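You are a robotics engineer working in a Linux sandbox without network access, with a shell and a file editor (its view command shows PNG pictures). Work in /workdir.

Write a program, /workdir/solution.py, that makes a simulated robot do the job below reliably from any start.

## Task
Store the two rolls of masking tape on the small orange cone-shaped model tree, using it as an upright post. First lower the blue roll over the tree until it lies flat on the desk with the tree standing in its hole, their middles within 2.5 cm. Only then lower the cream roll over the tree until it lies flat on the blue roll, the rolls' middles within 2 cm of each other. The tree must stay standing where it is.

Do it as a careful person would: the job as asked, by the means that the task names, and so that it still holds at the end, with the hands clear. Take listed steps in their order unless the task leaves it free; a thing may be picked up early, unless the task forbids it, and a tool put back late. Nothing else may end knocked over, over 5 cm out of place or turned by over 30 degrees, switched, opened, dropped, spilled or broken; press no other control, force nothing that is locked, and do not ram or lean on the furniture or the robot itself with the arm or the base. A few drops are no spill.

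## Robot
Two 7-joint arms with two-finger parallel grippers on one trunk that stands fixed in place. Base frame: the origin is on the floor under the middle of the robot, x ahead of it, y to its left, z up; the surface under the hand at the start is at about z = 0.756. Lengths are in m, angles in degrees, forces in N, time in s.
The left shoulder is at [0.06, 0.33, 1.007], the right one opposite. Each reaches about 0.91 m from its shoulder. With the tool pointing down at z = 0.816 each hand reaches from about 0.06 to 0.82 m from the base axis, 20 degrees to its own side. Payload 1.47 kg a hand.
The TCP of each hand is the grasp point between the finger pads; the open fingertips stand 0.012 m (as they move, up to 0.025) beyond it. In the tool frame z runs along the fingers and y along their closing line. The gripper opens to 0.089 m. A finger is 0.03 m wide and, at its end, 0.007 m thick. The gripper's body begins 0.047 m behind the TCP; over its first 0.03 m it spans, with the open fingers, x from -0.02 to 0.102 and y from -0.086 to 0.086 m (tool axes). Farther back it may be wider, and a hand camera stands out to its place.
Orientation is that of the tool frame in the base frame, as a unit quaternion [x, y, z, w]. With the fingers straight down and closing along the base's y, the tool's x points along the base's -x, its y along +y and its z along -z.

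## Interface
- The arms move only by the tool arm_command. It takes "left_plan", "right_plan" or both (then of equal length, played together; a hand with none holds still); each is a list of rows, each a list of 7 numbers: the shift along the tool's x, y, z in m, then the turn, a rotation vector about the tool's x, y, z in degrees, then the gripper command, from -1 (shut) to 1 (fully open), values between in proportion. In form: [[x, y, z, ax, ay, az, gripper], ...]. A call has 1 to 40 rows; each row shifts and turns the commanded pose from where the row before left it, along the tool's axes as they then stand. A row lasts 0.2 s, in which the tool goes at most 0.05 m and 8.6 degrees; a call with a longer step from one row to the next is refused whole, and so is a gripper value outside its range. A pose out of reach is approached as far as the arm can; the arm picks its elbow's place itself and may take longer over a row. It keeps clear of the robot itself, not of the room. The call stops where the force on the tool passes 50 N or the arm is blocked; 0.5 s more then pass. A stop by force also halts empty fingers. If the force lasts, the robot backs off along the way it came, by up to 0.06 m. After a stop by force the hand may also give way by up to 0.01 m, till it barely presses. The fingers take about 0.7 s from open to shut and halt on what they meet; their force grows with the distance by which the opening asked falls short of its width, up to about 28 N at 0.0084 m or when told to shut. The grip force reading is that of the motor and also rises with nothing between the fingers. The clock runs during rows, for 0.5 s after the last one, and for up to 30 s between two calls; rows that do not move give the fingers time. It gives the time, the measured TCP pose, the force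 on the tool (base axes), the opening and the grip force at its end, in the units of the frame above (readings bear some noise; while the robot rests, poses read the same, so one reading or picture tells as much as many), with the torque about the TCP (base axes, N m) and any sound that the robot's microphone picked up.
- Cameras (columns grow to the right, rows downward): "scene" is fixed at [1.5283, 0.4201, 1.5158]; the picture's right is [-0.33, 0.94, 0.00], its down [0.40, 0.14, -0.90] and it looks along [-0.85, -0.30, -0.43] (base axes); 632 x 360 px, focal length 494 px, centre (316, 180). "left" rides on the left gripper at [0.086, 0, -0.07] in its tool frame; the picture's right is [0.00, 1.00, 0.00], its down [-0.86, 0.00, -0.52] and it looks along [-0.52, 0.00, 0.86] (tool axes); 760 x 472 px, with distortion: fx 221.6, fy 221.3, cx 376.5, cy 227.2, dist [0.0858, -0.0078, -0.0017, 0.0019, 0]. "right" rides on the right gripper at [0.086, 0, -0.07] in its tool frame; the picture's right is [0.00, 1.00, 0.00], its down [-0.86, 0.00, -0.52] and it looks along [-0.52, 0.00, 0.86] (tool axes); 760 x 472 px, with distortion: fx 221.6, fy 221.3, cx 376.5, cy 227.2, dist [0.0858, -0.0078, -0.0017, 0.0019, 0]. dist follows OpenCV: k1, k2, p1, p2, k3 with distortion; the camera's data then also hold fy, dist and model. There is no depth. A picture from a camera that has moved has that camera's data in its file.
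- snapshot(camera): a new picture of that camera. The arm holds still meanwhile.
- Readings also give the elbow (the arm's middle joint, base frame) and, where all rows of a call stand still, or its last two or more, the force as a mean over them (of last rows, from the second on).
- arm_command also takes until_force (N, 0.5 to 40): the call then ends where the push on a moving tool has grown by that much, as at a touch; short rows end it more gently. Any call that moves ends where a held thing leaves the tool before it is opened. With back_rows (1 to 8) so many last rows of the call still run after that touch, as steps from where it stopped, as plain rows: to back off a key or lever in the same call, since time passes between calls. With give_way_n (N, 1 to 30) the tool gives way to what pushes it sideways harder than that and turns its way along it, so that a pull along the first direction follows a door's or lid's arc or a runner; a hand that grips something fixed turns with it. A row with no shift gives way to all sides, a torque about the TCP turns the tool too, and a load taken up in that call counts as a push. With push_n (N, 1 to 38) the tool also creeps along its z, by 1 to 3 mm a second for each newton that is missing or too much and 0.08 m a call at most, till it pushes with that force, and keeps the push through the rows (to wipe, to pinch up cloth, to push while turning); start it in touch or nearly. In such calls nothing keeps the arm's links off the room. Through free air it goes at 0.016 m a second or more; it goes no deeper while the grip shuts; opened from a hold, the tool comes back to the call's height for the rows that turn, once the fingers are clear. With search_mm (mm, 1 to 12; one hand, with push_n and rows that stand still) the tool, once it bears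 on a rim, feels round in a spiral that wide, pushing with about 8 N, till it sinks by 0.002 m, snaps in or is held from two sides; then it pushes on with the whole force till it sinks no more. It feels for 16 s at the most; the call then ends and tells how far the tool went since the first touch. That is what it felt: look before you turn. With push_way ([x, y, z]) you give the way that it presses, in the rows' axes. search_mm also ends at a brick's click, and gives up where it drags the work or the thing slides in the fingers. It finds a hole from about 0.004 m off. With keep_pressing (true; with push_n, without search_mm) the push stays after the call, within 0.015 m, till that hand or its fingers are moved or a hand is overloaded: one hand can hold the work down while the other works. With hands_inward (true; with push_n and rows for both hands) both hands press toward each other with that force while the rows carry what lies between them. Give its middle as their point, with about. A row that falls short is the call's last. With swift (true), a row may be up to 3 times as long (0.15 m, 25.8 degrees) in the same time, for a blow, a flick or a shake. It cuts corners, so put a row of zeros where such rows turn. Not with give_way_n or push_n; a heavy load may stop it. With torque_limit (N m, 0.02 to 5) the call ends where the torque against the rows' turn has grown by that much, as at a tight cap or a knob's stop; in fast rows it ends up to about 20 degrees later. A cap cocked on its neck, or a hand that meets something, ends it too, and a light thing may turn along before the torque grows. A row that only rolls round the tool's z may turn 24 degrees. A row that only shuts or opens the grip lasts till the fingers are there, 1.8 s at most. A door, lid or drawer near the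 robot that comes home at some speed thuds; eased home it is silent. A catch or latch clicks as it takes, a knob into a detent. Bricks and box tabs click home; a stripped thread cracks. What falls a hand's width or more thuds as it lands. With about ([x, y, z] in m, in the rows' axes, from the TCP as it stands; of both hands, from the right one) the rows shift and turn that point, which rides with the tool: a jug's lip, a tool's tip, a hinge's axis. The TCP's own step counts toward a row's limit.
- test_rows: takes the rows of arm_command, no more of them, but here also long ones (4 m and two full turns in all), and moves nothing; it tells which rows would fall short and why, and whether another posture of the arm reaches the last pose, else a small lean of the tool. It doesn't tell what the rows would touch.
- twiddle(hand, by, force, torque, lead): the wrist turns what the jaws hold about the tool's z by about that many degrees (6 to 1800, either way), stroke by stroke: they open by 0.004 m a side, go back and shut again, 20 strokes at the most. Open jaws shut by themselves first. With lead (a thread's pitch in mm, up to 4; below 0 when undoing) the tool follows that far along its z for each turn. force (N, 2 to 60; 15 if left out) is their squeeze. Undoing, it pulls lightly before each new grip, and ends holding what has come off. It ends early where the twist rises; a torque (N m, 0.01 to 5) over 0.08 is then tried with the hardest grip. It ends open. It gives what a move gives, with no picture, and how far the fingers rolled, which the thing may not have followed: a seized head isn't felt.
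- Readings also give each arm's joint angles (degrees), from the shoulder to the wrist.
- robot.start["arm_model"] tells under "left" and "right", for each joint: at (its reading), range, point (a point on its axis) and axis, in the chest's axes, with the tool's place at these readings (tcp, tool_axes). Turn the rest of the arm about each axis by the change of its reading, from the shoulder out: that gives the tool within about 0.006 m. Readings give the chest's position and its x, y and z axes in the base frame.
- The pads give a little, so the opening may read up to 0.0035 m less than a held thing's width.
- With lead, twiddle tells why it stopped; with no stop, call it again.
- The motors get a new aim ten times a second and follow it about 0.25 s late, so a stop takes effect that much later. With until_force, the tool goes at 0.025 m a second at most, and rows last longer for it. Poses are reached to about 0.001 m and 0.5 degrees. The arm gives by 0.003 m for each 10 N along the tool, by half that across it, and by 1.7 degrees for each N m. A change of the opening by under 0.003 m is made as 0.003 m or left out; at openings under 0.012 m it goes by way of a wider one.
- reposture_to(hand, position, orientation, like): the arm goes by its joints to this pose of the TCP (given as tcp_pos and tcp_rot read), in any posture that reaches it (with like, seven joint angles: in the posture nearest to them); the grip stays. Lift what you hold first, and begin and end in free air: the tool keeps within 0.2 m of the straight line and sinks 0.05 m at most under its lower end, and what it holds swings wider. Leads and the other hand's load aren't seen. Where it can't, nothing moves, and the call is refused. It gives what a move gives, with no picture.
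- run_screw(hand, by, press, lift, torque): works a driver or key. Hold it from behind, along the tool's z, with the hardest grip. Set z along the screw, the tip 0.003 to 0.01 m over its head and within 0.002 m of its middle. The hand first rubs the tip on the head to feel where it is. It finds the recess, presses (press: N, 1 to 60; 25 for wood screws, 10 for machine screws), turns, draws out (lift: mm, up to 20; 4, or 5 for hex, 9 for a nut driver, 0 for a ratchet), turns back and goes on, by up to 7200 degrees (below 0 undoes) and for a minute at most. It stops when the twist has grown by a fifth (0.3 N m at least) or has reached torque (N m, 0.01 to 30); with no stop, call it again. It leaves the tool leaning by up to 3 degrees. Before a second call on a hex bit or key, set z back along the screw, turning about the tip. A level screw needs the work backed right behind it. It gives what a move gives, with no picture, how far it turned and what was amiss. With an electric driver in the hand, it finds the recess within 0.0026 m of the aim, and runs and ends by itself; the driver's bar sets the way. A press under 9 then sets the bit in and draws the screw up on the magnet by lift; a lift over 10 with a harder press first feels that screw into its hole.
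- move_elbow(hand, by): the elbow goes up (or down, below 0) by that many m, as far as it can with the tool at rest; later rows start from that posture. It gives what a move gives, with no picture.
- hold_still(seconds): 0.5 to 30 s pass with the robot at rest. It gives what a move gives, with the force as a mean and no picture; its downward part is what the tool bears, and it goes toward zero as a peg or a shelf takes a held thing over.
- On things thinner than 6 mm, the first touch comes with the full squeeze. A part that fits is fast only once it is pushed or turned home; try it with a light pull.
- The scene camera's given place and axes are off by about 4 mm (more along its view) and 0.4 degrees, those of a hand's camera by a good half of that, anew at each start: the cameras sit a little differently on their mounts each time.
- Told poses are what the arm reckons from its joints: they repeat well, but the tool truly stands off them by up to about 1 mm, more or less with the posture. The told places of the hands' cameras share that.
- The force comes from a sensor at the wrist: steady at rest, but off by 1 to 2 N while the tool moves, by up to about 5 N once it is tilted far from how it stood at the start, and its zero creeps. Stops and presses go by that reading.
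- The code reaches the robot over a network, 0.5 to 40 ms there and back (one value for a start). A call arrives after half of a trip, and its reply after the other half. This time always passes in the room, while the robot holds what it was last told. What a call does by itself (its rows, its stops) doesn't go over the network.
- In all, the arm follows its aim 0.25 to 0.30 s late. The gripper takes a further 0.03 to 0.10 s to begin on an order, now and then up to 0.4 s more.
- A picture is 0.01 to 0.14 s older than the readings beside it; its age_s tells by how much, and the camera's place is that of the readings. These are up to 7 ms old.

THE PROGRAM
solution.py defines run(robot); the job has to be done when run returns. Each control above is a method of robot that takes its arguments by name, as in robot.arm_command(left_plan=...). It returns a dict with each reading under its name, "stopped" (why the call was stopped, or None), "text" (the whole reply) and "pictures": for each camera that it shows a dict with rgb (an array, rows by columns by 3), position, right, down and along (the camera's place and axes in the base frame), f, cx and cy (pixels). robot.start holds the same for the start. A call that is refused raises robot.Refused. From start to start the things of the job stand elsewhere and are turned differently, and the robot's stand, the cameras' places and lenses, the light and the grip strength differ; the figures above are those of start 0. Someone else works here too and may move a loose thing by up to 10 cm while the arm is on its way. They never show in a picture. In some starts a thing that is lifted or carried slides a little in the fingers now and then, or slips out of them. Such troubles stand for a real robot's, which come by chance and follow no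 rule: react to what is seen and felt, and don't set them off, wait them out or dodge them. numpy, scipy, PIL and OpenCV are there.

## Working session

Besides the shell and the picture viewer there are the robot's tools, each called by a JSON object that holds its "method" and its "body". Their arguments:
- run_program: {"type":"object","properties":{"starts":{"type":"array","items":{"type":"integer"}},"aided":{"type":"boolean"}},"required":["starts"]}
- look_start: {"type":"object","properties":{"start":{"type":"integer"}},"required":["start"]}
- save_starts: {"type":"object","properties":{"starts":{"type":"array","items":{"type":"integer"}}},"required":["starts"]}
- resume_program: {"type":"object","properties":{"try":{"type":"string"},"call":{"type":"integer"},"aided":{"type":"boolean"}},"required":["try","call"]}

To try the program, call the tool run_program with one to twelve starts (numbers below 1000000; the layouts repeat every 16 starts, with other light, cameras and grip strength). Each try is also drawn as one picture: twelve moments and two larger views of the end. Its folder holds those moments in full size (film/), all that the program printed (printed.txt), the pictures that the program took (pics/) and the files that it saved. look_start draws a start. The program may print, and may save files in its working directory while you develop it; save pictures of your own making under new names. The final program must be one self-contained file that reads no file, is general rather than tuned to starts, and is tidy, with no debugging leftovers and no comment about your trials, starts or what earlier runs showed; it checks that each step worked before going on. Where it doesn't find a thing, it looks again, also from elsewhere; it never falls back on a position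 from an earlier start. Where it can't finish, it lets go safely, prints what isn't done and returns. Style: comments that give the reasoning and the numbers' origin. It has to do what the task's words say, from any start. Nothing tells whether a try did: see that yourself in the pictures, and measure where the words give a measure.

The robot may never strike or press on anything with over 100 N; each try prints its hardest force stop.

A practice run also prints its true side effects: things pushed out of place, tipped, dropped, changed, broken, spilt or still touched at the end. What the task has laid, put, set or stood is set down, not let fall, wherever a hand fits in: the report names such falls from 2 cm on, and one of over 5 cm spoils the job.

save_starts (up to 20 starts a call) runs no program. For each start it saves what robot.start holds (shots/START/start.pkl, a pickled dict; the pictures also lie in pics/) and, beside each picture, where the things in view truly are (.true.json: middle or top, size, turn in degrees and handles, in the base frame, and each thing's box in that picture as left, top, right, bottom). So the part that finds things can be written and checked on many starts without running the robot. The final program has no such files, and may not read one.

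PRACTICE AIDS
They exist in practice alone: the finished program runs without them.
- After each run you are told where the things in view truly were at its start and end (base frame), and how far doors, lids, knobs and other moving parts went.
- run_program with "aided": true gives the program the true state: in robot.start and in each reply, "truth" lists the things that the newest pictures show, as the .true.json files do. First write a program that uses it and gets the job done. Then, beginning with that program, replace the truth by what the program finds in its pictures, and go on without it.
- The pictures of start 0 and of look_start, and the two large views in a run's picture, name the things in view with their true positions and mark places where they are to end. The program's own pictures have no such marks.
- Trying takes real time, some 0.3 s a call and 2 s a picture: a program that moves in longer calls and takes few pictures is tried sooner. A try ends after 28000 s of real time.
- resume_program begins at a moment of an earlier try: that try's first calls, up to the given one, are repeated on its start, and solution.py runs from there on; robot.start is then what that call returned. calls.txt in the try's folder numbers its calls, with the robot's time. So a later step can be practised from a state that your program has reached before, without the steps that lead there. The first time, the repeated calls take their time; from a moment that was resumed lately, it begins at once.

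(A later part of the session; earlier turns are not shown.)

View /tmp/a.png

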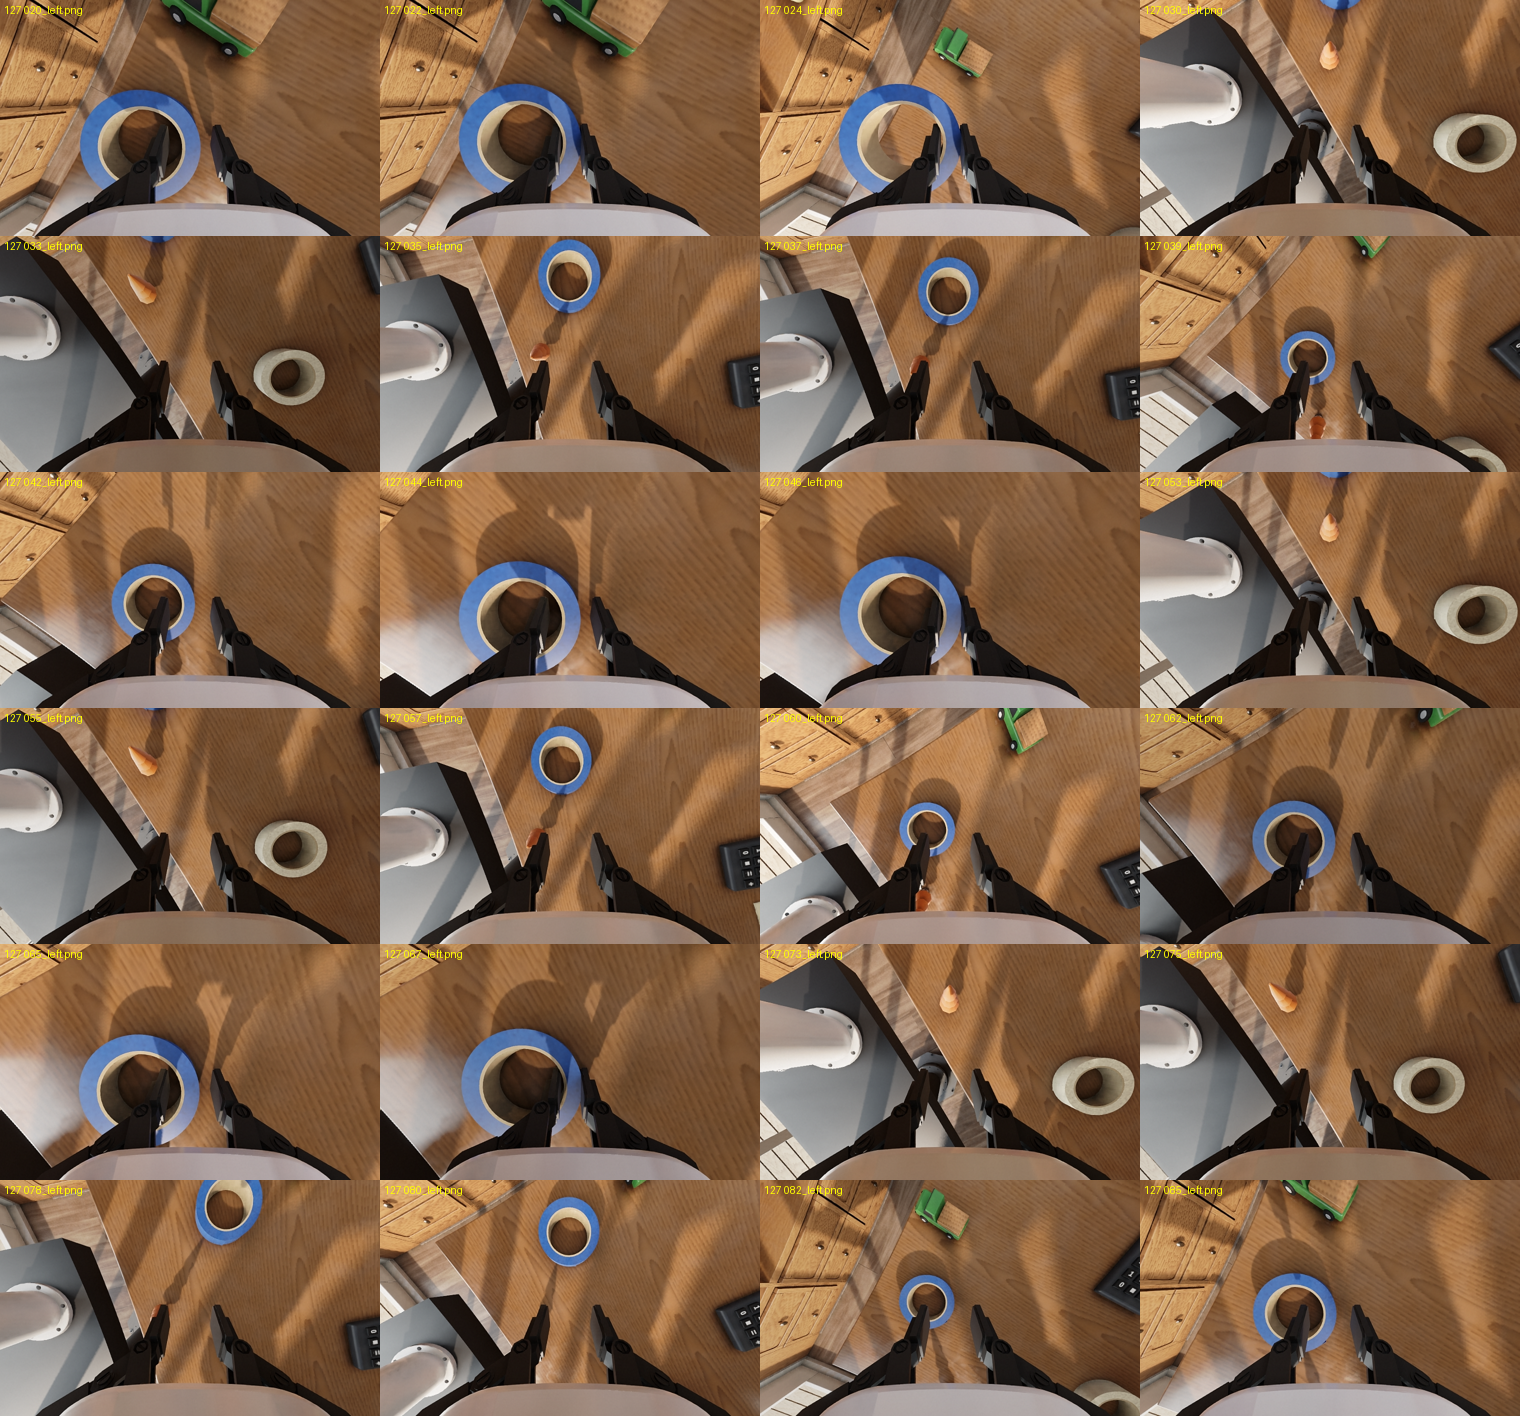

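{"method": "run_program", "body": {"starts": [4800,7313,9122,15347,20420,33333,41206,58711,60008,77001,81226,99995]}}

```text
start 4800: the program ran to its end; ended at 126 s after 91 calls; force stops 0; side effects: none; picture: runs/018_start4800/film.png
truly, at the start (base frame, m): masking tape middle [0.368, 0.372, 0.768], turned -1.0 degrees; desk window side top [0.38, -0.01, 0.756], turned 90.0 degrees; masking tape middle [0.402, -0.36, 0.768], turned -82.0 degrees; model tree middle [0.379, -0.089, 0.796], turned 90.0 degrees; desk lamp middle [0.605, -0.45, 1.041], turned 90.0 degrees; desk lamp switch middle [0.642, -0.42, 0.783], turned to -0.0 degrees (shut 0.0, open 40.0)
truly, at the end (base frame, m): masking tape middle [0.371, -0.097, 0.768], turned -61.0 degrees; desk window side top [0.38, -0.01, 0.756], turned 90.0 degrees; masking tape middle [0.371, -0.099, 0.793], turned -39.0 degrees; model tree middle [0.379, -0.089, 0.796], turned 90.0 degrees; desk lamp middle [0.605, -0.45, 1.041], turned 90.0 degrees; desk lamp switch middle [0.642, -0.42, 0.783], turned to -0.0 degrees (shut 0.0, open 40.0); model lorry middle [0.65, 0.275, 0.776], turned 90.0 degrees
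truly, parts that move: desk lamp switch turns from 0 (shut) to 40 (open) degrees: -0 at the start, -0 to -0 on the way, -0 at the end; calculator zero key slides from 0 (shut) to 2 (open) mm: -0 at the start, -0 to -0 on the way, -0 at the end; calculator point key slides from 0 (shut) to 2 (open) mm: -0 at the start, -0 to -0 on the way, -0 at the end; calculator equals key slides from 0 (shut) to 2 (open) mm: -0 at the start, -0 to -0 on the way, -0 at the end; calculator plus key slides from 0 (shut) to 2 (open) mm: -0 at the start, -0 to -0 on the way, -0 at the end; calculator one key slides from 0 (shut) to 2 (open) mm: -0 at the start, -0 to -0 on the way, -0 at the end; calculator two key slides from 0 (shut) to 2 (open) mm: -0 at the start, -0 to -0 on the way, -0 at the end; calculator three key slides from 0 (shut) to 2 (open) mm: -0 at the start, -0 to -0 on the way, -0 at the end
blue roll: it has moved
The blue roll lies flat round the tree, within 10 mm of the tree's middle.
The cream roll lies flat round the tree, within 10 mm of the blue roll's middle.
Both rolls are stored on the tree.

start 7313: the program ran to its end; ended at 118 s after 96 calls; force stops 0; side effects: none; picture: runs/018_start7313/film.png
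truly, at the start (base frame, m): masking tape middle [0.316, 0.182, 0.768], turned -46.0 degrees; desk window side top [0.38, -0.01, 0.756], turned 90.0 degrees; masking tape middle [0.413, -0.142, 0.768], turned 138.0 degrees; model tree middle [0.459, 0.107, 0.796], turned 90.0 degrees; desk lamp arm middle [0.596, -0.134, 1.292], turned to 0.1 degrees (shut -15.0, open 35.0); calculator zero key middle [0.702, 0.128, 0.771], slid to -0.0 (shut 0.0, open 0.002); mug middle [0.77, -0.25, 0.803], turned -70.0 degrees; calculator point key middle [0.702, 0.106, 0.771], slid to -0.0 (shut 0.0, open 0.002); calculator equals key middle [0.702, 0.084, 0.771], slid to -0.0 (shut 0.0, open 0.002); desk lamp middle [0.605, -0.45, 1.041], turned 90.0 degrees; desk lamp switch middle [0.642, -0.42, 0.783], turned to -0.0 degrees (shut 0.0, open 40.0); calculator plus key middle [0.702, 0.062, 0.771], slid to -0.0 (shut 0.0, open 0.002); calculator one key middle [0.724, 0.128, 0.771], slid to -0.0 (shut 0.0, open 0.002); calculator two key middle [0.724, 0.106, 0.771], slid to -0.0 (shut 0.0, open 0.002); index card middle [0.765, -0.06, 0.757], turned 94.0 degrees; calculator three key middle [0.724, 0.084, 0.771], slid to -0.0 (shut 0.0, open 0.002)
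truly, at the end (base frame, m): masking tape middle [0.457, 0.097, 0.768], turned -50.0 degrees; desk window side top [0.38, -0.01, 0.756], turned 90.0 degrees; masking tape middle [0.457, 0.095, 0.793], turned 134.0 degrees; model tree middle [0.459, 0.107, 0.796], turned 90.0 degrees; desk lamp middle [0.605, -0.45, 1.041], turned 90.0 degrees; desk lamp switch middle [0.642, -0.42, 0.783], turned to -0.0 degrees (shut 0.0, open 40.0)
truly, parts that move: desk lamp arm turns from -15 (shut) to 35 (open) degrees: 0.1 at the start, 0.1 to 0.1 on the way, 0.1 at the end; calculator zero key slides from 0 (shut) to 2 (open) mm: -0 at the start, -0 to -0 on the way, -0 at the end; calculator point key slides from 0 (shut) to 2 (open) mm: -0 at the start, -0 to -0 on the way, -0 at the end; calculator equals key slides from 0 (shut) to 2 (open) mm: -0 at the start, -0 to -0 on the way, -0 at the end; desk lamp switch turns from 0 (shut) to 40 (open) degrees: -0 at the start, -0 to -0 on the way, -0 at the end; calculator plus key slides from 0 (shut) to 2 (open) mm: -0 at the start, -0 to -0 on the way, -0 at the end; calculator one key slides from 0 (shut) to 2 (open) mm: -0 at the start, -0 to -0 on the way, -0 at the end; calculator two key slides from 0 (shut) to 2 (open) mm: -0 at the start, -0 to -0 on the way, -0 at the end
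The blue roll lies flat round the tree, within 10 mm of the tree's middle.
cream roll: it isn't in the fingers
The cream roll lies flat round the tree, within 10 mm of the blue roll's middle.
Both rolls are stored on the tree.

start 9122: the program ran to its end; ended at 105 s after 77 calls; force stops 0; side effects: none; picture: runs/018_start9122/film.png
truly, at the start (base frame, m): masking tape middle [0.372, 0.371, 0.768], turned -80.0 degrees; desk window side top [0.33, 0.04, 0.756], turned 90.0 degrees; masking tape middle [0.377, -0.006, 0.768], turned -118.0 degrees; model tree middle [0.284, 0.184, 0.796], turned 90.0 degrees; desk lamp arm middle [0.546, -0.084, 1.292], turned to 0.1 degrees (shut -15.0, open 35.0); model lorry middle [0.6, 0.468, 0.776], turned 90.0 degrees; calculator plus key middle [0.652, 0.112, 0.771], slid to -0.0 (shut 0.0, open 0.002); calculator equals key middle [0.652, 0.134, 0.771], slid to -0.0 (shut 0.0, open 0.002); calculator point key middle [0.652, 0.156, 0.771], slid to -0.0 (shut 0.0, open 0.002); calculator minus key middle [0.674, 0.112, 0.771], slid to -0.0 (shut 0.0, open 0.002); calculator zero key middle [0.652, 0.178, 0.771], slid to -0.0 (shut 0.0, open 0.002); calculator three key middle [0.674, 0.134, 0.771], slid to -0.0 (shut 0.0, open 0.002); calculator two key middle [0.674, 0.156, 0.771], slid to -0.0 (shut 0.0, open 0.002); calculator one key middle [0.674, 0.178, 0.771], slid to -0.0 (shut 0.0, open 0.002); calculator times key middle [0.696, 0.112, 0.771], slid to -0.0 (shut 0.0, open 0.002); calculator six key middle [0.696, 0.134, 0.771], slid to -0.0 (shut 0.0, open 0.002)
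truly, at the end (base frame, m): masking tape middle [0.284, 0.175, 0.768], turned -95.0 degrees; desk window side top [0.33, 0.04, 0.756], turned 90.0 degrees; masking tape middle [0.283, 0.174, 0.793], turned -71.0 degrees; model tree middle [0.284, 0.184, 0.796], turned 90.0 degrees; computer power button middle [0.542, -0.525, 0.891], slid to -0.0 (shut 0.0, open 0.002); desk lamp middle [0.555, -0.4, 1.041], turned 90.0 degrees; desk lamp switch middle [0.592, -0.37, 0.783], turned to -0.0 degrees (shut 0.0, open 40.0); computer middle [0.613, -0.75, 0.983], turned 121.0 degrees; calculator zero key middle [0.652, 0.178, 0.771], slid to -0.0 (shut 0.0, open 0.002)
truly, parts that move: desk lamp arm turns from -15 (shut) to 35 (open) degrees: 0.1 at the start, 0.1 to 0.1 on the way, 0.1 at the end; calculator plus key slides from 0 (shut) to 2 (open) mm: -0 at the start, -0 to -0 on the way, -0 at the end; calculator equals key slides from 0 (shut) to 2 (open) mm: -0 at the start, -0 to -0 on the way, -0 at the end; calculator point key slides from 0 (shut) to 2 (open) mm: -0 at the start, -0 to -0 on the way, -0 at the end; calculator minus key slides from 0 (shut) to 2 (open) mm: -0 at the start, -0 to -0 on the way, -0 at the end; calculator zero key slides from 0 (shut) to 2 (open) mm: -0 at the start, -0 to -0 on the way, -0 at the end; calculator three key slides from 0 (shut) to 2 (open) mm: -0 at the start, -0 to -0 on the way, -0 at the end; calculator two key slides from 0 (shut) to 2 (open) mm: -0 at the start, -0 to -0 on the way, -0 at the end
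The blue roll lies flat round the tree, within 9 mm of the tree's middle.
The cream roll lies flat round the tree, within 10 mm of the blue roll's middle.
Both rolls are stored on the tree.

start 15347: the program ran to its end; ended at 120 s after 81 calls; force stops 0; side effects: none; picture: runs/018_start15347/film.png
truly, at the start (base frame, m): masking tape middle [0.463, 0.249, 0.768], turned -99.0 degrees; desk window side top [0.43, -0.01, 0.756], turned 90.0 degrees; masking tape middle [0.557, -0.212, 0.768], turned -151.0 degrees; model tree middle [0.41, 0.06, 0.796], turned 90.0 degrees; desk lamp arm middle [0.646, -0.134, 1.292], turned to 0.1 degrees (shut -15.0, open 35.0); calculator zero key middle [0.752, 0.128, 0.771], slid to -0.0 (shut 0.0, open 0.002); calculator point key middle [0.752, 0.106, 0.771], slid to -0.0 (shut 0.0, open 0.002); calculator equals key middle [0.752, 0.084, 0.771], slid to -0.0 (shut 0.0, open 0.002); calculator one key middle [0.774, 0.128, 0.771], slid to -0.0 (shut 0.0, open 0.002); model lorry middle [0.7, 0.441, 0.776], turned 90.0 degrees; calculator plus key middle [0.752, 0.062, 0.771], slid to -0.0 (shut 0.0, open 0.002); calculator two key middle [0.774, 0.106, 0.771], slid to -0.0 (shut 0.0, open 0.002); calculator three key middle [0.774, 0.084, 0.771], slid to -0.0 (shut 0.0, open 0.002); desk lamp middle [0.655, -0.45, 1.041], turned 90.0 degrees; calculator four key middle [0.796, 0.128, 0.771], slid to -0.0 (shut 0.0, open 0.002); calculator minus key middle [0.774, 0.062, 0.771], slid to -0.0 (shut 0.0, open 0.002)
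truly, at the end (base frame, m): masking tape middle [0.401, 0.058, 0.768], turned -96.0 degrees; desk window side top [0.43, -0.01, 0.756], turned 90.0 degrees; masking tape middle [0.399, 0.057, 0.793], turned -151.0 degrees; model tree middle [0.41, 0.06, 0.796], turned 90.0 degrees; desk lamp middle [0.655, -0.45, 1.041], turned 90.0 degrees; desk lamp switch middle [0.692, -0.42, 0.783], turned to -0.0 degrees (shut 0.0, open 40.0); model lorry middle [0.7, 0.441, 0.776], turned 90.0 degrees
truly, parts that move: desk lamp arm turns from -15 (shut) to 35 (open) degrees: 0.1 at the start, 0.1 to 0.1 on the way, 0.1 at the end; calculator zero key slides from 0 (shut) to 2 (open) mm: -0 at the start, -0 to -0 on the way, -0 at the end; calculator point key slides from 0 (shut) to 2 (open) mm: -0 at the start, -0 to -0 on the way, -0 at the end; calculator equals key slides from 0 (shut) to 2 (open) mm: -0 at the start, -0 to -0 on the way, -0 at the end; calculator one key slides from 0 (shut) to 2 (open) mm: -0 at the start, -0 to -0 on the way, -0 at the end; calculator plus key slides from 0 (shut) to 2 (open) mm: -0 at the start, -0 to -0 on the way, -0 at the end; calculator two key slides from 0 (shut) to 2 (open) mm: -0 at the start, -0 to -0 on the way, -0 at the end; calculator three key slides from 0 (shut) to 2 (open) mm: -0 at the start, -0 to -0 on the way, -0 at the end
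The blue roll lies flat round the tree, within 12 mm of the tree's middle.
The cream roll lies flat round the tree, within 10 mm of the blue roll's middle.
Both rolls are stored on the tree.

start 20420: the program ran to its end; ended at 112 s after 79 calls; force stops 0; side effects: none; picture: runs/018_start20420/film.png
truly, at the start (base frame, m): masking tape middle [0.429, 0.373, 0.768], turned -84.0 degrees; desk window side top [0.38, -0.06, 0.756], turned 90.0 degrees; masking tape middle [0.419, -0.124, 0.768], turned 13.0 degrees; model tree middle [0.464, 0.015, 0.796], turned 90.0 degrees; desk lamp arm middle [0.596, -0.184, 1.292], turned to 0.1 degrees (shut -15.0, open 35.0); model lorry middle [0.65, 0.412, 0.776], turned 90.0 degrees; calculator plus key middle [0.702, 0.012, 0.771], slid to -0.0 (shut 0.0, open 0.002)
truly, at the end (base frame, m): masking tape middle [0.454, 0.015, 0.768], turned -104.0 degrees; desk window side top [0.38, -0.06, 0.756], turned 90.0 degrees; masking tape middle [0.455, 0.015, 0.793], turned 11.0 degrees; model tree middle [0.464, 0.015, 0.796], turned 90.0 degrees; desk lamp middle [0.605, -0.5, 1.041], turned 90.0 degrees; desk lamp switch middle [0.642, -0.47, 0.783], turned to -0.0 degrees (shut 0.0, open 40.0); model lorry middle [0.65, 0.412, 0.776], turned 90.0 degrees
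truly, parts that move: desk lamp arm turns from -15 (shut) to 35 (open) degrees: 0.1 at the start, 0.1 to 0.1 on the way, 0.1 at the end; calculator plus key slides from 0 (shut) to 2 (open) mm: -0 at the start, -0 to -0 on the way, -0 at the end; calculator equals key slides from 0 (shut) to 2 (open) mm: -0 at the start, -0 to -0 on the way, -0 at the end; calculator point key slides from 0 (shut) to 2 (open) mm: -0 at the start, -0 to -0 on the way, -0 at the end; calculator zero key slides from 0 (shut) to 2 (open) mm: -0 at the start, -0 to -0 on the way, -0 at the end; calculator minus key slides from 0 (shut) to 2 (open) mm: -0 at the start, -0 to -0 on the way, -0 at the end; calculator three key slides from 0 (shut) to 2 (open) mm: -0 at the start, -0 to -0 on the way, -0 at the end; calculator two key slides from 0 (shut) to 2 (open) mm: -0 at the start, -0 to -0 on the way, -0 at the end
The blue roll lies flat round the tree, within 11 mm of the tree's middle.
The cream roll lies flat round the tree, within 10 mm of the blue roll's middle.
Both rolls are stored on the tree.

start 33333: the program ran to its end; ended at 162 s after 119 calls; force stops 0; side effects: none; picture: runs/018_start33333/film.png
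truly, at the start (base frame, m): masking tape middle [0.56, 0.0, 0.768], turned -125.0 degrees; desk window side top [0.43, -0.01, 0.756], turned 90.0 degrees; masking tape middle [0.366, -0.329, 0.768], turned 119.0 degrees; model tree middle [0.387, 0.113, 0.796], turned 90.0 degrees; desk lamp arm middle [0.646, -0.134, 1.292], turned to 0.1 degrees (shut -15.0, open 35.0); model lorry middle [0.7, 0.229, 0.776], turned 90.0 degrees; calculator zero key middle [0.752, 0.128, 0.771], slid to -0.0 (shut 0.0, open 0.002); calculator point key middle [0.752, 0.106, 0.771], slid to -0.0 (shut 0.0, open 0.002); calculator equals key middle [0.752, 0.084, 0.771], slid to -0.0 (shut 0.0, open 0.002); calculator plus key middle [0.752, 0.062, 0.771], slid to -0.0 (shut 0.0, open 0.002); calculator one key middle [0.774, 0.128, 0.771], slid to -0.0 (shut 0.0, open 0.002); calculator two key middle [0.774, 0.106, 0.771], slid to -0.0 (shut 0.0, open 0.002); calculator three key middle [0.774, 0.084, 0.771], slid to -0.0 (shut 0.0, open 0.002); calculator minus key middle [0.774, 0.062, 0.771], slid to -0.0 (shut 0.0, open 0.002); calculator four key middle [0.796, 0.128, 0.771], slid to -0.0 (shut 0.0, open 0.002); calculator five key middle [0.796, 0.106, 0.771], slid to -0.0 (shut 0.0, open 0.002)
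truly, at the end (base frame, m): masking tape middle [0.378, 0.112, 0.768], turned -89.0 degrees; desk window side top [0.43, -0.01, 0.756], turned 90.0 degrees; masking tape middle [0.373, 0.109, 0.793], turned -162.0 degrees; model tree middle [0.387, 0.113, 0.796], turned 90.0 degrees; computer power button middle [0.642, -0.574, 0.891], slid to -0.0 (shut 0.0, open 0.002); desk lamp middle [0.655, -0.45, 1.041], turned 90.0 degrees; desk lamp switch middle [0.692, -0.42, 0.783], turned to -0.0 degrees (shut 0.0, open 40.0); model lorry middle [0.7, 0.229, 0.776], turned 90.0 degrees
truly, parts that move: desk lamp arm turns from -15 (shut) to 35 (open) degrees: 0.1 at the start, 0.1 to 0.1 on the way, 0.1 at the end; calculator zero key slides from 0 (shut) to 2 (open) mm: -0 at the start, -0 to -0 on the way, -0 at the end; calculator point key slides from 0 (shut) to 2 (open) mm: -0 at the start, -0 to -0 on the way, -0 at the end; calculator equals key slides from 0 (shut) to 2 (open) mm: -0 at the start, -0 to -0 on the way, -0 at the end; calculator plus key slides from 0 (shut) to 2 (open) mm: -0 at the start, -0 to -0 on the way, -0 at the end; calculator one key slides from 0 (shut) to 2 (open) mm: -0 at the start, -0 to -0 on the way, -0 at the end; calculator two key slides from 0 (shut) to 2 (open) mm: -0 at the start, -0 to -0 on the way, -0 at the end; calculator three key slides from 0 (shut) to 2 (open) mm: -0 at the start, -0 to -0 on the way, -0 at the end
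blue roll: it has moved
The blue roll lies flat round the tree, within 13 mm of the tree's middle.
cream roll: it isn't in the fingers
The cream roll lies flat round the tree, within 10 mm of the blue roll's middle.
Both rolls are stored on the tree.

start 41206: the program ran to its end; ended at 110 s after 89 calls; force stops 0; side effects: none; picture: runs/018_start41206/film.png
truly, at the start (base frame, m): masking tape middle [0.436, 0.385, 0.768], turned 50.0 degrees; desk window side top [0.43, -0.01, 0.756], turned 90.0 degrees; masking tape middle [0.409, 0.031, 0.768], turned 167.0 degrees; model tree middle [0.474, 0.208, 0.796], turned 90.0 degrees; desk lamp arm middle [0.646, -0.134, 1.292], turned to 0.1 degrees (shut -15.0, open 35.0); calculator plus key middle [0.752, 0.062, 0.771], slid to -0.0 (shut 0.0, open 0.002); calculator equals key middle [0.752, 0.084, 0.771], slid to -0.0 (shut 0.0, open 0.002); model lorry middle [0.7, 0.431, 0.776], turned 90.0 degrees; calculator point key middle [0.752, 0.106, 0.771], slid to -0.0 (shut 0.0, open 0.002); calculator zero key middle [0.752, 0.128, 0.771], slid to -0.0 (shut 0.0, open 0.002); calculator minus key middle [0.774, 0.062, 0.771], slid to -0.0 (shut 0.0, open 0.002); calculator three key middle [0.774, 0.084, 0.771], slid to -0.0 (shut 0.0, open 0.002); calculator two key middle [0.774, 0.106, 0.771], slid to -0.0 (shut 0.0, open 0.002)
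truly, at the end (base frame, m): masking tape middle [0.467, 0.202, 0.768], turned 55.0 degrees; desk window side top [0.43, -0.01, 0.756], turned 90.0 degrees; masking tape middle [0.465, 0.201, 0.793], turned 161.0 degrees; model tree middle [0.474, 0.208, 0.796], turned 90.0 degrees; computer power button middle [0.642, -0.574, 0.891], slid to -0.0 (shut 0.0, open 0.002); desk lamp middle [0.655, -0.45, 1.041], turned 90.0 degrees; desk lamp switch middle [0.692, -0.42, 0.783], turned to -0.0 degrees (shut 0.0, open 40.0); model lorry middle [0.7, 0.431, 0.776], turned 90.0 degrees
truly, parts that move: desk lamp arm turns from -15 (shut) to 35 (open) degrees: 0.1 at the start, 0.1 to 0.1 on the way, 0.1 at the end; calculator plus key slides from 0 (shut) to 2 (open) mm: -0 at the start, -0 to -0 on the way, -0 at the end; calculator equals key slides from 0 (shut) to 2 (open) mm: -0 at the start, -0 to -0 on the way, -0 at the end; calculator point key slides from 0 (shut) to 2 (open) mm: -0 at the start, -0 to -0 on the way, -0 at the end; calculator zero key slides from 0 (shut) to 2 (open) mm: -0 at the start, -0 to -0 on the way, -0 at the end; calculator minus key slides from 0 (shut) to 2 (open) mm: -0 at the start, -0 to -0 on the way, -0 at the end; calculator three key slides from 0 (shut) to 2 (open) mm: -0 at the start, -0 to -0 on the way, -0 at the end; calculator two key slides from 0 (shut) to 2 (open) mm: -0 at the start, -0 to -0 on the way, -0 at the end
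blue roll: it has moved
The blue roll lies flat round the tree, within 12 mm of the tree's middle.
The cream roll lies flat round the tree, within 10 mm of the blue roll's middle.
Both rolls are stored on the tree.

start 58711: the program ran to its end; ended at 130 s after 104 calls; force stops 0; side effects: none; picture: runs/018_start58711/film.png
truly, at the start (base frame, m): masking tape middle [0.474, 0.339, 0.768], turned 61.0 degrees; desk window side top [0.38, -0.01, 0.756], turned 90.0 degrees; masking tape middle [0.489, -0.033, 0.768], turned 123.0 degrees; model tree middle [0.412, 0.199, 0.796], turned 90.0 degrees; desk lamp arm middle [0.596, -0.134, 1.292], turned to 0.1 degrees (shut -15.0, open 35.0); model lorry middle [0.65, 0.484, 0.776], turned 90.0 degrees; calculator plus key middle [0.702, 0.062, 0.771], slid to -0.0 (shut 0.0, open 0.002); calculator equals key middle [0.702, 0.084, 0.771], slid to -0.0 (shut 0.0, open 0.002); calculator point key middle [0.702, 0.106, 0.771], slid to -0.0 (shut 0.0, open 0.002); calculator zero key middle [0.702, 0.128, 0.771], slid to -0.0 (shut 0.0, open 0.002); calculator minus key middle [0.724, 0.062, 0.771], slid to -0.0 (shut 0.0, open 0.002); calculator three key middle [0.724, 0.084, 0.771], slid to -0.0 (shut 0.0, open 0.002); calculator two key middle [0.724, 0.106, 0.771], slid to -0.0 (shut 0.0, open 0.002); calculator one key middle [0.724, 0.128, 0.771], slid to -0.0 (shut 0.0, open 0.002); calculator times key middle [0.746, 0.062, 0.771], slid to -0.0 (shut 0.0, open 0.002); calculator six key middle [0.746, 0.084, 0.771], slid to -0.0 (shut 0.0, open 0.002)
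truly, at the end (base frame, m): masking tape middle [0.402, 0.195, 0.768], turned 75.0 degrees; desk window side top [0.38, -0.01, 0.756], turned 90.0 degrees; masking tape middle [0.4, 0.192, 0.793], turned 158.0 degrees; model tree middle [0.412, 0.199, 0.796], turned 90.0 degrees; computer power button middle [0.592, -0.575, 0.891], slid to -0.0 (shut 0.0, open 0.002); desk lamp middle [0.605, -0.45, 1.041], turned 90.0 degrees; desk lamp switch middle [0.642, -0.42, 0.783], turned to -0.0 degrees (shut 0.0, open 40.0); model lorry middle [0.65, 0.484, 0.776], turned 90.0 degrees
truly, parts that move: desk lamp arm turns from -15 (shut) to 35 (open) degrees: 0.1 at the start, 0.1 to 0.1 on the way, 0.1 at the end; calculator plus key slides from 0 (shut) to 2 (open) mm: -0 at the start, -0 to -0 on the way, -0 at the end; calculator equals key slides from 0 (shut) to 2 (open) mm: -0 at the start, -0 to -0 on the way, -0 at the end; calculator point key slides from 0 (shut) to 2 (open) mm: -0 at the start, -0 to -0 on the way, -0 at the end; calculator zero key slides from 0 (shut) to 2 (open) mm: -0 at the start, -0 to -0 on the way, -0 at the end; calculator minus key slides from 0 (shut) to 2 (open) mm: -0 at the start, -0 to -0 on the way, -0 at the end; calculator three key slides from 0 (shut) to 2 (open) mm: -0 at the start, -0 to -0 on the way, -0 at the end; calculator two key slides from 0 (shut) to 2 (open) mm: -0 at the start, -0 to -0 on the way, -0 at the end
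blue roll: it has moved
The blue roll lies flat round the tree, within 13 mm of the tree's middle.
cream roll: it isn't in the fingers
The cream roll lies flat round the tree, within 10 mm of the blue roll's middle.
Both rolls are stored on the tree.

start 60008: the program ran to its end; ended at 116 s after 88 calls; force stops 0; side effects: none; picture: runs/018_start60008/film.png
truly, at the start (base frame, m): masking tape middle [0.39, 0.418, 0.768], turned -57.0 degrees; desk window side top [0.33, -0.01, 0.756], turned 90.0 degrees; masking tape middle [0.334, -0.096, 0.768], turned -97.0 degrees; model tree middle [0.385, 0.121, 0.796], turned 90.0 degrees; desk lamp arm middle [0.546, -0.134, 1.292], turned to 0.1 degrees (shut -15.0, open 35.0); model lorry middle [0.6, 0.382, 0.776], turned 90.0 degrees; calculator plus key middle [0.652, 0.062, 0.771], slid to -0.0 (shut 0.0, open 0.002); calculator equals key middle [0.652, 0.084, 0.771], slid to -0.0 (shut 0.0, open 0.002); calculator point key middle [0.652, 0.106, 0.771], slid to -0.0 (shut 0.0, open 0.002); calculator minus key middle [0.674, 0.062, 0.771], slid to -0.0 (shut 0.0, open 0.002); calculator three key middle [0.674, 0.084, 0.771], slid to -0.0 (shut 0.0, open 0.002); calculator zero key middle [0.652, 0.128, 0.771], slid to -0.0 (shut 0.0, open 0.002); calculator two key middle [0.674, 0.106, 0.771], slid to -0.0 (shut 0.0, open 0.002); calculator times key middle [0.696, 0.062, 0.771], slid to -0.0 (shut 0.0, open 0.002); calculator six key middle [0.696, 0.084, 0.771], slid to -0.0 (shut 0.0, open 0.002); calculator one key middle [0.674, 0.128, 0.771], slid to -0.0 (shut 0.0, open 0.002)
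truly, at the end (base frame, m): masking tape middle [0.384, 0.111, 0.768], turned -76.0 degrees; desk window side top [0.33, -0.01, 0.756], turned 90.0 degrees; masking tape middle [0.384, 0.11, 0.793], turned -100.0 degrees; model tree middle [0.385, 0.121, 0.796], turned 90.0 degrees; computer power button middle [0.542, -0.574, 0.891], slid to -0.0 (shut 0.0, open 0.002); desk lamp middle [0.555, -0.45, 1.041], turned 90.0 degrees; desk lamp switch middle [0.592, -0.42, 0.783], turned to -0.0 degrees (shut 0.0, open 40.0); model lorry middle [0.6, 0.382, 0.776], turned 90.0 degrees; computer middle [0.613, -0.8, 0.983], turned 121.0 degrees; mug middle [0.72, -0.25, 0.803], turned -70.0 degrees
truly, parts that move: desk lamp arm turns from -15 (shut) to 35 (open) degrees: 0.1 at the start, 0.1 to 0.1 on the way, 0.1 at the end; calculator plus key slides from 0 (shut) to 2 (open) mm: -0 at the start, -0 to -0 on the way, -0 at the end; calculator equals key slides from 0 (shut) to 2 (open) mm: -0 at the start, -0 to -0 on the way, -0 at the end; calculator point key slides from 0 (shut) to 2 (open) mm: -0 at the start, -0 to -0 on the way, -0 at the end; calculator minus key slides from 0 (shut) to 2 (open) mm: -0 at the start, -0 to -0 on the way, -0 at the end; calculator three key slides from 0 (shut) to 2 (open) mm: -0 at the start, -0 to -0 on the way, -0 at the end; calculator zero key slides from 0 (shut) to 2 (open) mm: -0 at the start, -0 to -0 on the way, -0 at the end; calculator two key slides from 0 (shut) to 2 (open) mm: -0 at the start, -0 to -0 on the way, -0 at the end
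blue roll: it has moved
The blue roll lies flat round the tree, within 9 mm of the tree's middle.
The cream roll lies flat round the tree, within 10 mm of the blue roll's middle.
Both rolls are stored on the tree.

start 77001: the program ran to its end; ended at 118 s after 81 calls; force stops 0; side effects: none; picture: runs/018_start77001/film.png
truly, at the start (base frame, m): masking tape middle [0.41, 0.358, 0.768], turned -40.0 degrees; desk window side top [0.33, -0.01, 0.756], turned 90.0 degrees; masking tape middle [0.257, -0.345, 0.768], turned -110.0 degrees; model tree middle [0.373, -0.178, 0.796], turned 90.0 degrees; desk lamp arm middle [0.546, -0.134, 1.292], turned to 0.1 degrees (shut -15.0, open 35.0); model lorry middle [0.552, 0.31, 0.776], turned 90.0 degrees; calculator zero key middle [0.652, 0.128, 0.771], slid to -0.0 (shut 0.0, open 0.002); calculator point key middle [0.652, 0.106, 0.771], slid to -0.0 (shut 0.0, open 0.002); calculator equals key middle [0.652, 0.084, 0.771], slid to -0.0 (shut 0.0, open 0.002); calculator plus key middle [0.652, 0.062, 0.771], slid to -0.0 (shut 0.0, open 0.002); calculator one key middle [0.674, 0.128, 0.771], slid to -0.0 (shut 0.0, open 0.002); calculator two key middle [0.674, 0.106, 0.771], slid to -0.0 (shut 0.0, open 0.002); calculator three key middle [0.674, 0.084, 0.771], slid to -0.0 (shut 0.0, open 0.002); calculator minus key middle [0.674, 0.062, 0.771], slid to -0.0 (shut 0.0, open 0.002); calculator four key middle [0.696, 0.128, 0.771], slid to -0.0 (shut 0.0, open 0.002); calculator five key middle [0.696, 0.106, 0.771], slid to -0.0 (shut 0.0, open 0.002)
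truly, at the end (base frame, m): masking tape middle [0.366, -0.174, 0.768], turned -46.0 degrees; desk window side top [0.33, -0.01, 0.756], turned 90.0 degrees; masking tape middle [0.367, -0.172, 0.793], turned -32.0 degrees; model tree middle [0.373, -0.178, 0.796], turned 90.0 degrees; desk lamp middle [0.555, -0.45, 1.041], turned 90.0 degrees; desk lamp switch middle [0.592, -0.42, 0.783], turned to -0.0 degrees (shut 0.0, open 40.0); model lorry middle [0.552, 0.31, 0.776], turned 90.0 degrees; computer middle [0.613, -0.8, 0.983], turned 121.0 degrees; mug middle [0.72, -0.25, 0.803], turned -70.0 degrees
truly, parts that move: desk lamp arm turns from -15 (shut) to 35 (open) degrees: 0.1 at the start, 0.1 to 0.1 on the way, 0.1 at the end; calculator zero key slides from 0 (shut) to 2 (open) mm: -0 at the start, -0 to -0 on the way, -0 at the end; calculator point key slides from 0 (shut) to 2 (open) mm: -0 at the start, -0 to -0 on the way, -0 at the end; calculator equals key slides from 0 (shut) to 2 (open) mm: -0 at the start, -0 to -0 on the way, -0 at the end; calculator plus key slides from 0 (shut) to 2 (open) mm: -0 at the start, -0 to -0 on the way, -0 at the end; calculator one key slides from 0 (shut) to 2 (open) mm: -0 at the start, -0 to -0 on the way, -0 at the end; calculator two key slides from 0 (shut) to 2 (open) mm: -0 at the start, -0 to -0 on the way, -0 at the end; calculator three key slides from 0 (shut) to 2 (open) mm: -0 at the start, -0 to -0 on the way, -0 at the end
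The blue roll lies flat round the tree, within 9 mm of the tree's middle.
The cream roll lies flat round the tree, within 10 mm of the blue roll's middle.
Both rolls are stored on the tree.

start 81226: the program ran to its end; ended at 103 s after 80 calls; force stops 0; side effects: none; picture: runs/018_start81226/film.png
truly, at the start (base frame, m): masking tape middle [0.488, 0.315, 0.768], turned 178.0 degrees; desk window side top [0.38, -0.01, 0.756], turned 90.0 degrees; masking tape middle [0.343, -0.107, 0.768], turned 137.0 degrees; model tree middle [0.385, 0.104, 0.796], turned 90.0 degrees; desk lamp arm middle [0.596, -0.134, 1.292], turned to 0.1 degrees (shut -15.0, open 35.0); calculator plus key middle [0.702, 0.062, 0.771], slid to -0.0 (shut 0.0, open 0.002); calculator equals key middle [0.702, 0.084, 0.771], slid to -0.0 (shut 0.0, open 0.002); calculator point key middle [0.702, 0.106, 0.771], slid to -0.0 (shut 0.0, open 0.002); calculator minus key middle [0.724, 0.062, 0.771], slid to -0.0 (shut 0.0, open 0.002); calculator three key middle [0.724, 0.084, 0.771], slid to -0.0 (shut 0.0, open 0.002); calculator zero key middle [0.702, 0.128, 0.771], slid to -0.0 (shut 0.0, open 0.002); calculator two key middle [0.724, 0.106, 0.771], slid to -0.0 (shut 0.0, open 0.002); calculator times key middle [0.746, 0.062, 0.771], slid to -0.0 (shut 0.0, open 0.002); calculator six key middle [0.746, 0.084, 0.771], slid to -0.0 (shut 0.0, open 0.002); calculator one key middle [0.724, 0.128, 0.771], slid to -0.0 (shut 0.0, open 0.002); index card middle [0.765, -0.06, 0.757], turned 94.0 degrees
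truly, at the end (base frame, m): masking tape middle [0.372, 0.104, 0.768], turned -174.0 degrees; desk window side top [0.38, -0.01, 0.756], turned 90.0 degrees; masking tape middle [0.37, 0.104, 0.793], turned 118.0 degrees; model tree middle [0.385, 0.104, 0.796], turned 90.0 degrees; computer power button middle [0.592, -0.574, 0.891], slid to -0.0 (shut 0.0, open 0.002); desk lamp middle [0.605, -0.45, 1.041], turned 90.0 degrees; desk lamp switch middle [0.642, -0.42, 0.783], turned to -0.0 degrees (shut 0.0, open 40.0); model lorry middle [0.65, 0.492, 0.776], turned 90.0 degrees
truly, parts that move: desk lamp arm turns from -15 (shut) to 35 (open) degrees: 0.1 at the start, 0.1 to 0.1 on the way, 0.1 at the end; calculator plus key slides from 0 (shut) to 2 (open) mm: -0 at the start, -0 to -0 on the way, -0 at the end; calculator equals key slides from 0 (shut) to 2 (open) mm: -0 at the start, -0 to -0 on the way, -0 at the end; calculator point key slides from 0 (shut) to 2 (open) mm: -0 at the start, -0 to -0 on the way, -0 at the end; calculator minus key slides from 0 (shut) to 2 (open) mm: -0 at the start, -0 to -0 on the way, -0 at the end; calculator three key slides from 0 (shut) to 2 (open) mm: -0 at the start, -0 to -0 on the way, -0 at the end; calculator zero key slides from 0 (shut) to 2 (open) mm: -0 at the start, -0 to -0 on the way, -0 at the end; calculator two key slides from 0 (shut) to 2 (open) mm: -0 at the start, -0 to -0 on the way, -0 at the end
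The blue roll lies flat round the tree, within 14 mm of the tree's middle.
The cream roll lies flat round the tree, within 10 mm of the blue roll's middle.
Both rolls are stored on the tree.

start 99995: the program ran to its end; ended at 109 s after 79 calls; force stops 0; side effects: none; picture: runs/018_start99995/film.png
truly, at the start (base frame, m): masking tape middle [0.366, -0.037, 0.768], turned 177.0 degrees; desk window side top [0.38, -0.06, 0.756], turned 90.0 degrees; masking tape middle [0.487, -0.192, 0.768], turned 33.0 degrees; model tree middle [0.315, -0.336, 0.796], turned 90.0 degrees; calculator plus key middle [0.702, 0.012, 0.771], slid to -0.0 (shut 0.0, open 0.002); calculator equals key middle [0.702, 0.034, 0.771], slid to -0.0 (shut 0.0, open 0.002); desk lamp arm middle [0.596, -0.184, 1.292], turned to 0.1 degrees (shut -15.0, open 35.0); calculator point key middle [0.702, 0.056, 0.771], slid to -0.0 (shut 0.0, open 0.002); calculator zero key middle [0.702, 0.078, 0.771], slid to -0.0 (shut 0.0, open 0.002); calculator minus key middle [0.724, 0.012, 0.771], slid to -0.0 (shut 0.0, open 0.002); calculator three key middle [0.724, 0.034, 0.771], slid to -0.0 (shut 0.0, open 0.002); model lorry middle [0.65, 0.175, 0.776], turned 90.0 degrees; calculator two key middle [0.724, 0.056, 0.771], slid to -0.0 (shut 0.0, open 0.002); calculator one key middle [0.724, 0.078, 0.771], slid to -0.0 (shut 0.0, open 0.002); calculator times key middle [0.746, 0.012, 0.771], slid to -0.0 (shut 0.0, open 0.002); calculator six key middle [0.746, 0.034, 0.771], slid to -0.0 (shut 0.0, open 0.002)
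truly, at the end (base frame, m): masking tape middle [0.322, -0.33, 0.768], turned 107.0 degrees; desk window side top [0.38, -0.06, 0.756], turned 90.0 degrees; masking tape middle [0.326, -0.332, 0.793], turned -25.0 degrees; model tree middle [0.315, -0.336, 0.796], turned 90.0 degrees; desk lamp middle [0.605, -0.5, 1.041], turned 90.0 degrees; desk lamp switch middle [0.642, -0.47, 0.783], turned to -0.0 degrees (shut 0.0, open 40.0); model lorry middle [0.65, 0.175, 0.776], turned 90.0 degrees
truly, parts that move: calculator plus key slides from 0 (shut) to 2 (open) mm: -0 at the start, -0 to -0 on the way, -0 at the end; calculator equals key slides from 0 (shut) to 2 (open) mm: -0 at the start, -0 to -0 on the way, -0 at the end; desk lamp arm turns from -15 (shut) to 35 (open) degrees: 0.1 at the start, 0.1 to 0.1 on the way, 0.1 at the end; calculator point key slides from 0 (shut) to 2 (open) mm: -0 at the start, -0 to -0 on the way, -0 at the end; calculator zero key slides from 0 (shut) to 2 (open) mm: -0 at the start, -0 to -0 on the way, -0 at the end; calculator minus key slides from 0 (shut) to 2 (open) mm: -0 at the start, -0 to -0 on the way, -0 at the end; calculator three key slides from 0 (shut) to 2 (open) mm: -0 at the start, -0 to -0 on the way, -0 at the end; calculator two key slides from 0 (shut) to 2 (open) mm: -0 at the start, -0 to -0 on the way, -0 at the end
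The blue roll lies flat round the tree, within 10 mm of the tree's middle.
The cream roll lies flat round the tree, within 10 mm of the blue roll's middle.
Both rolls are stored on the tree.
```

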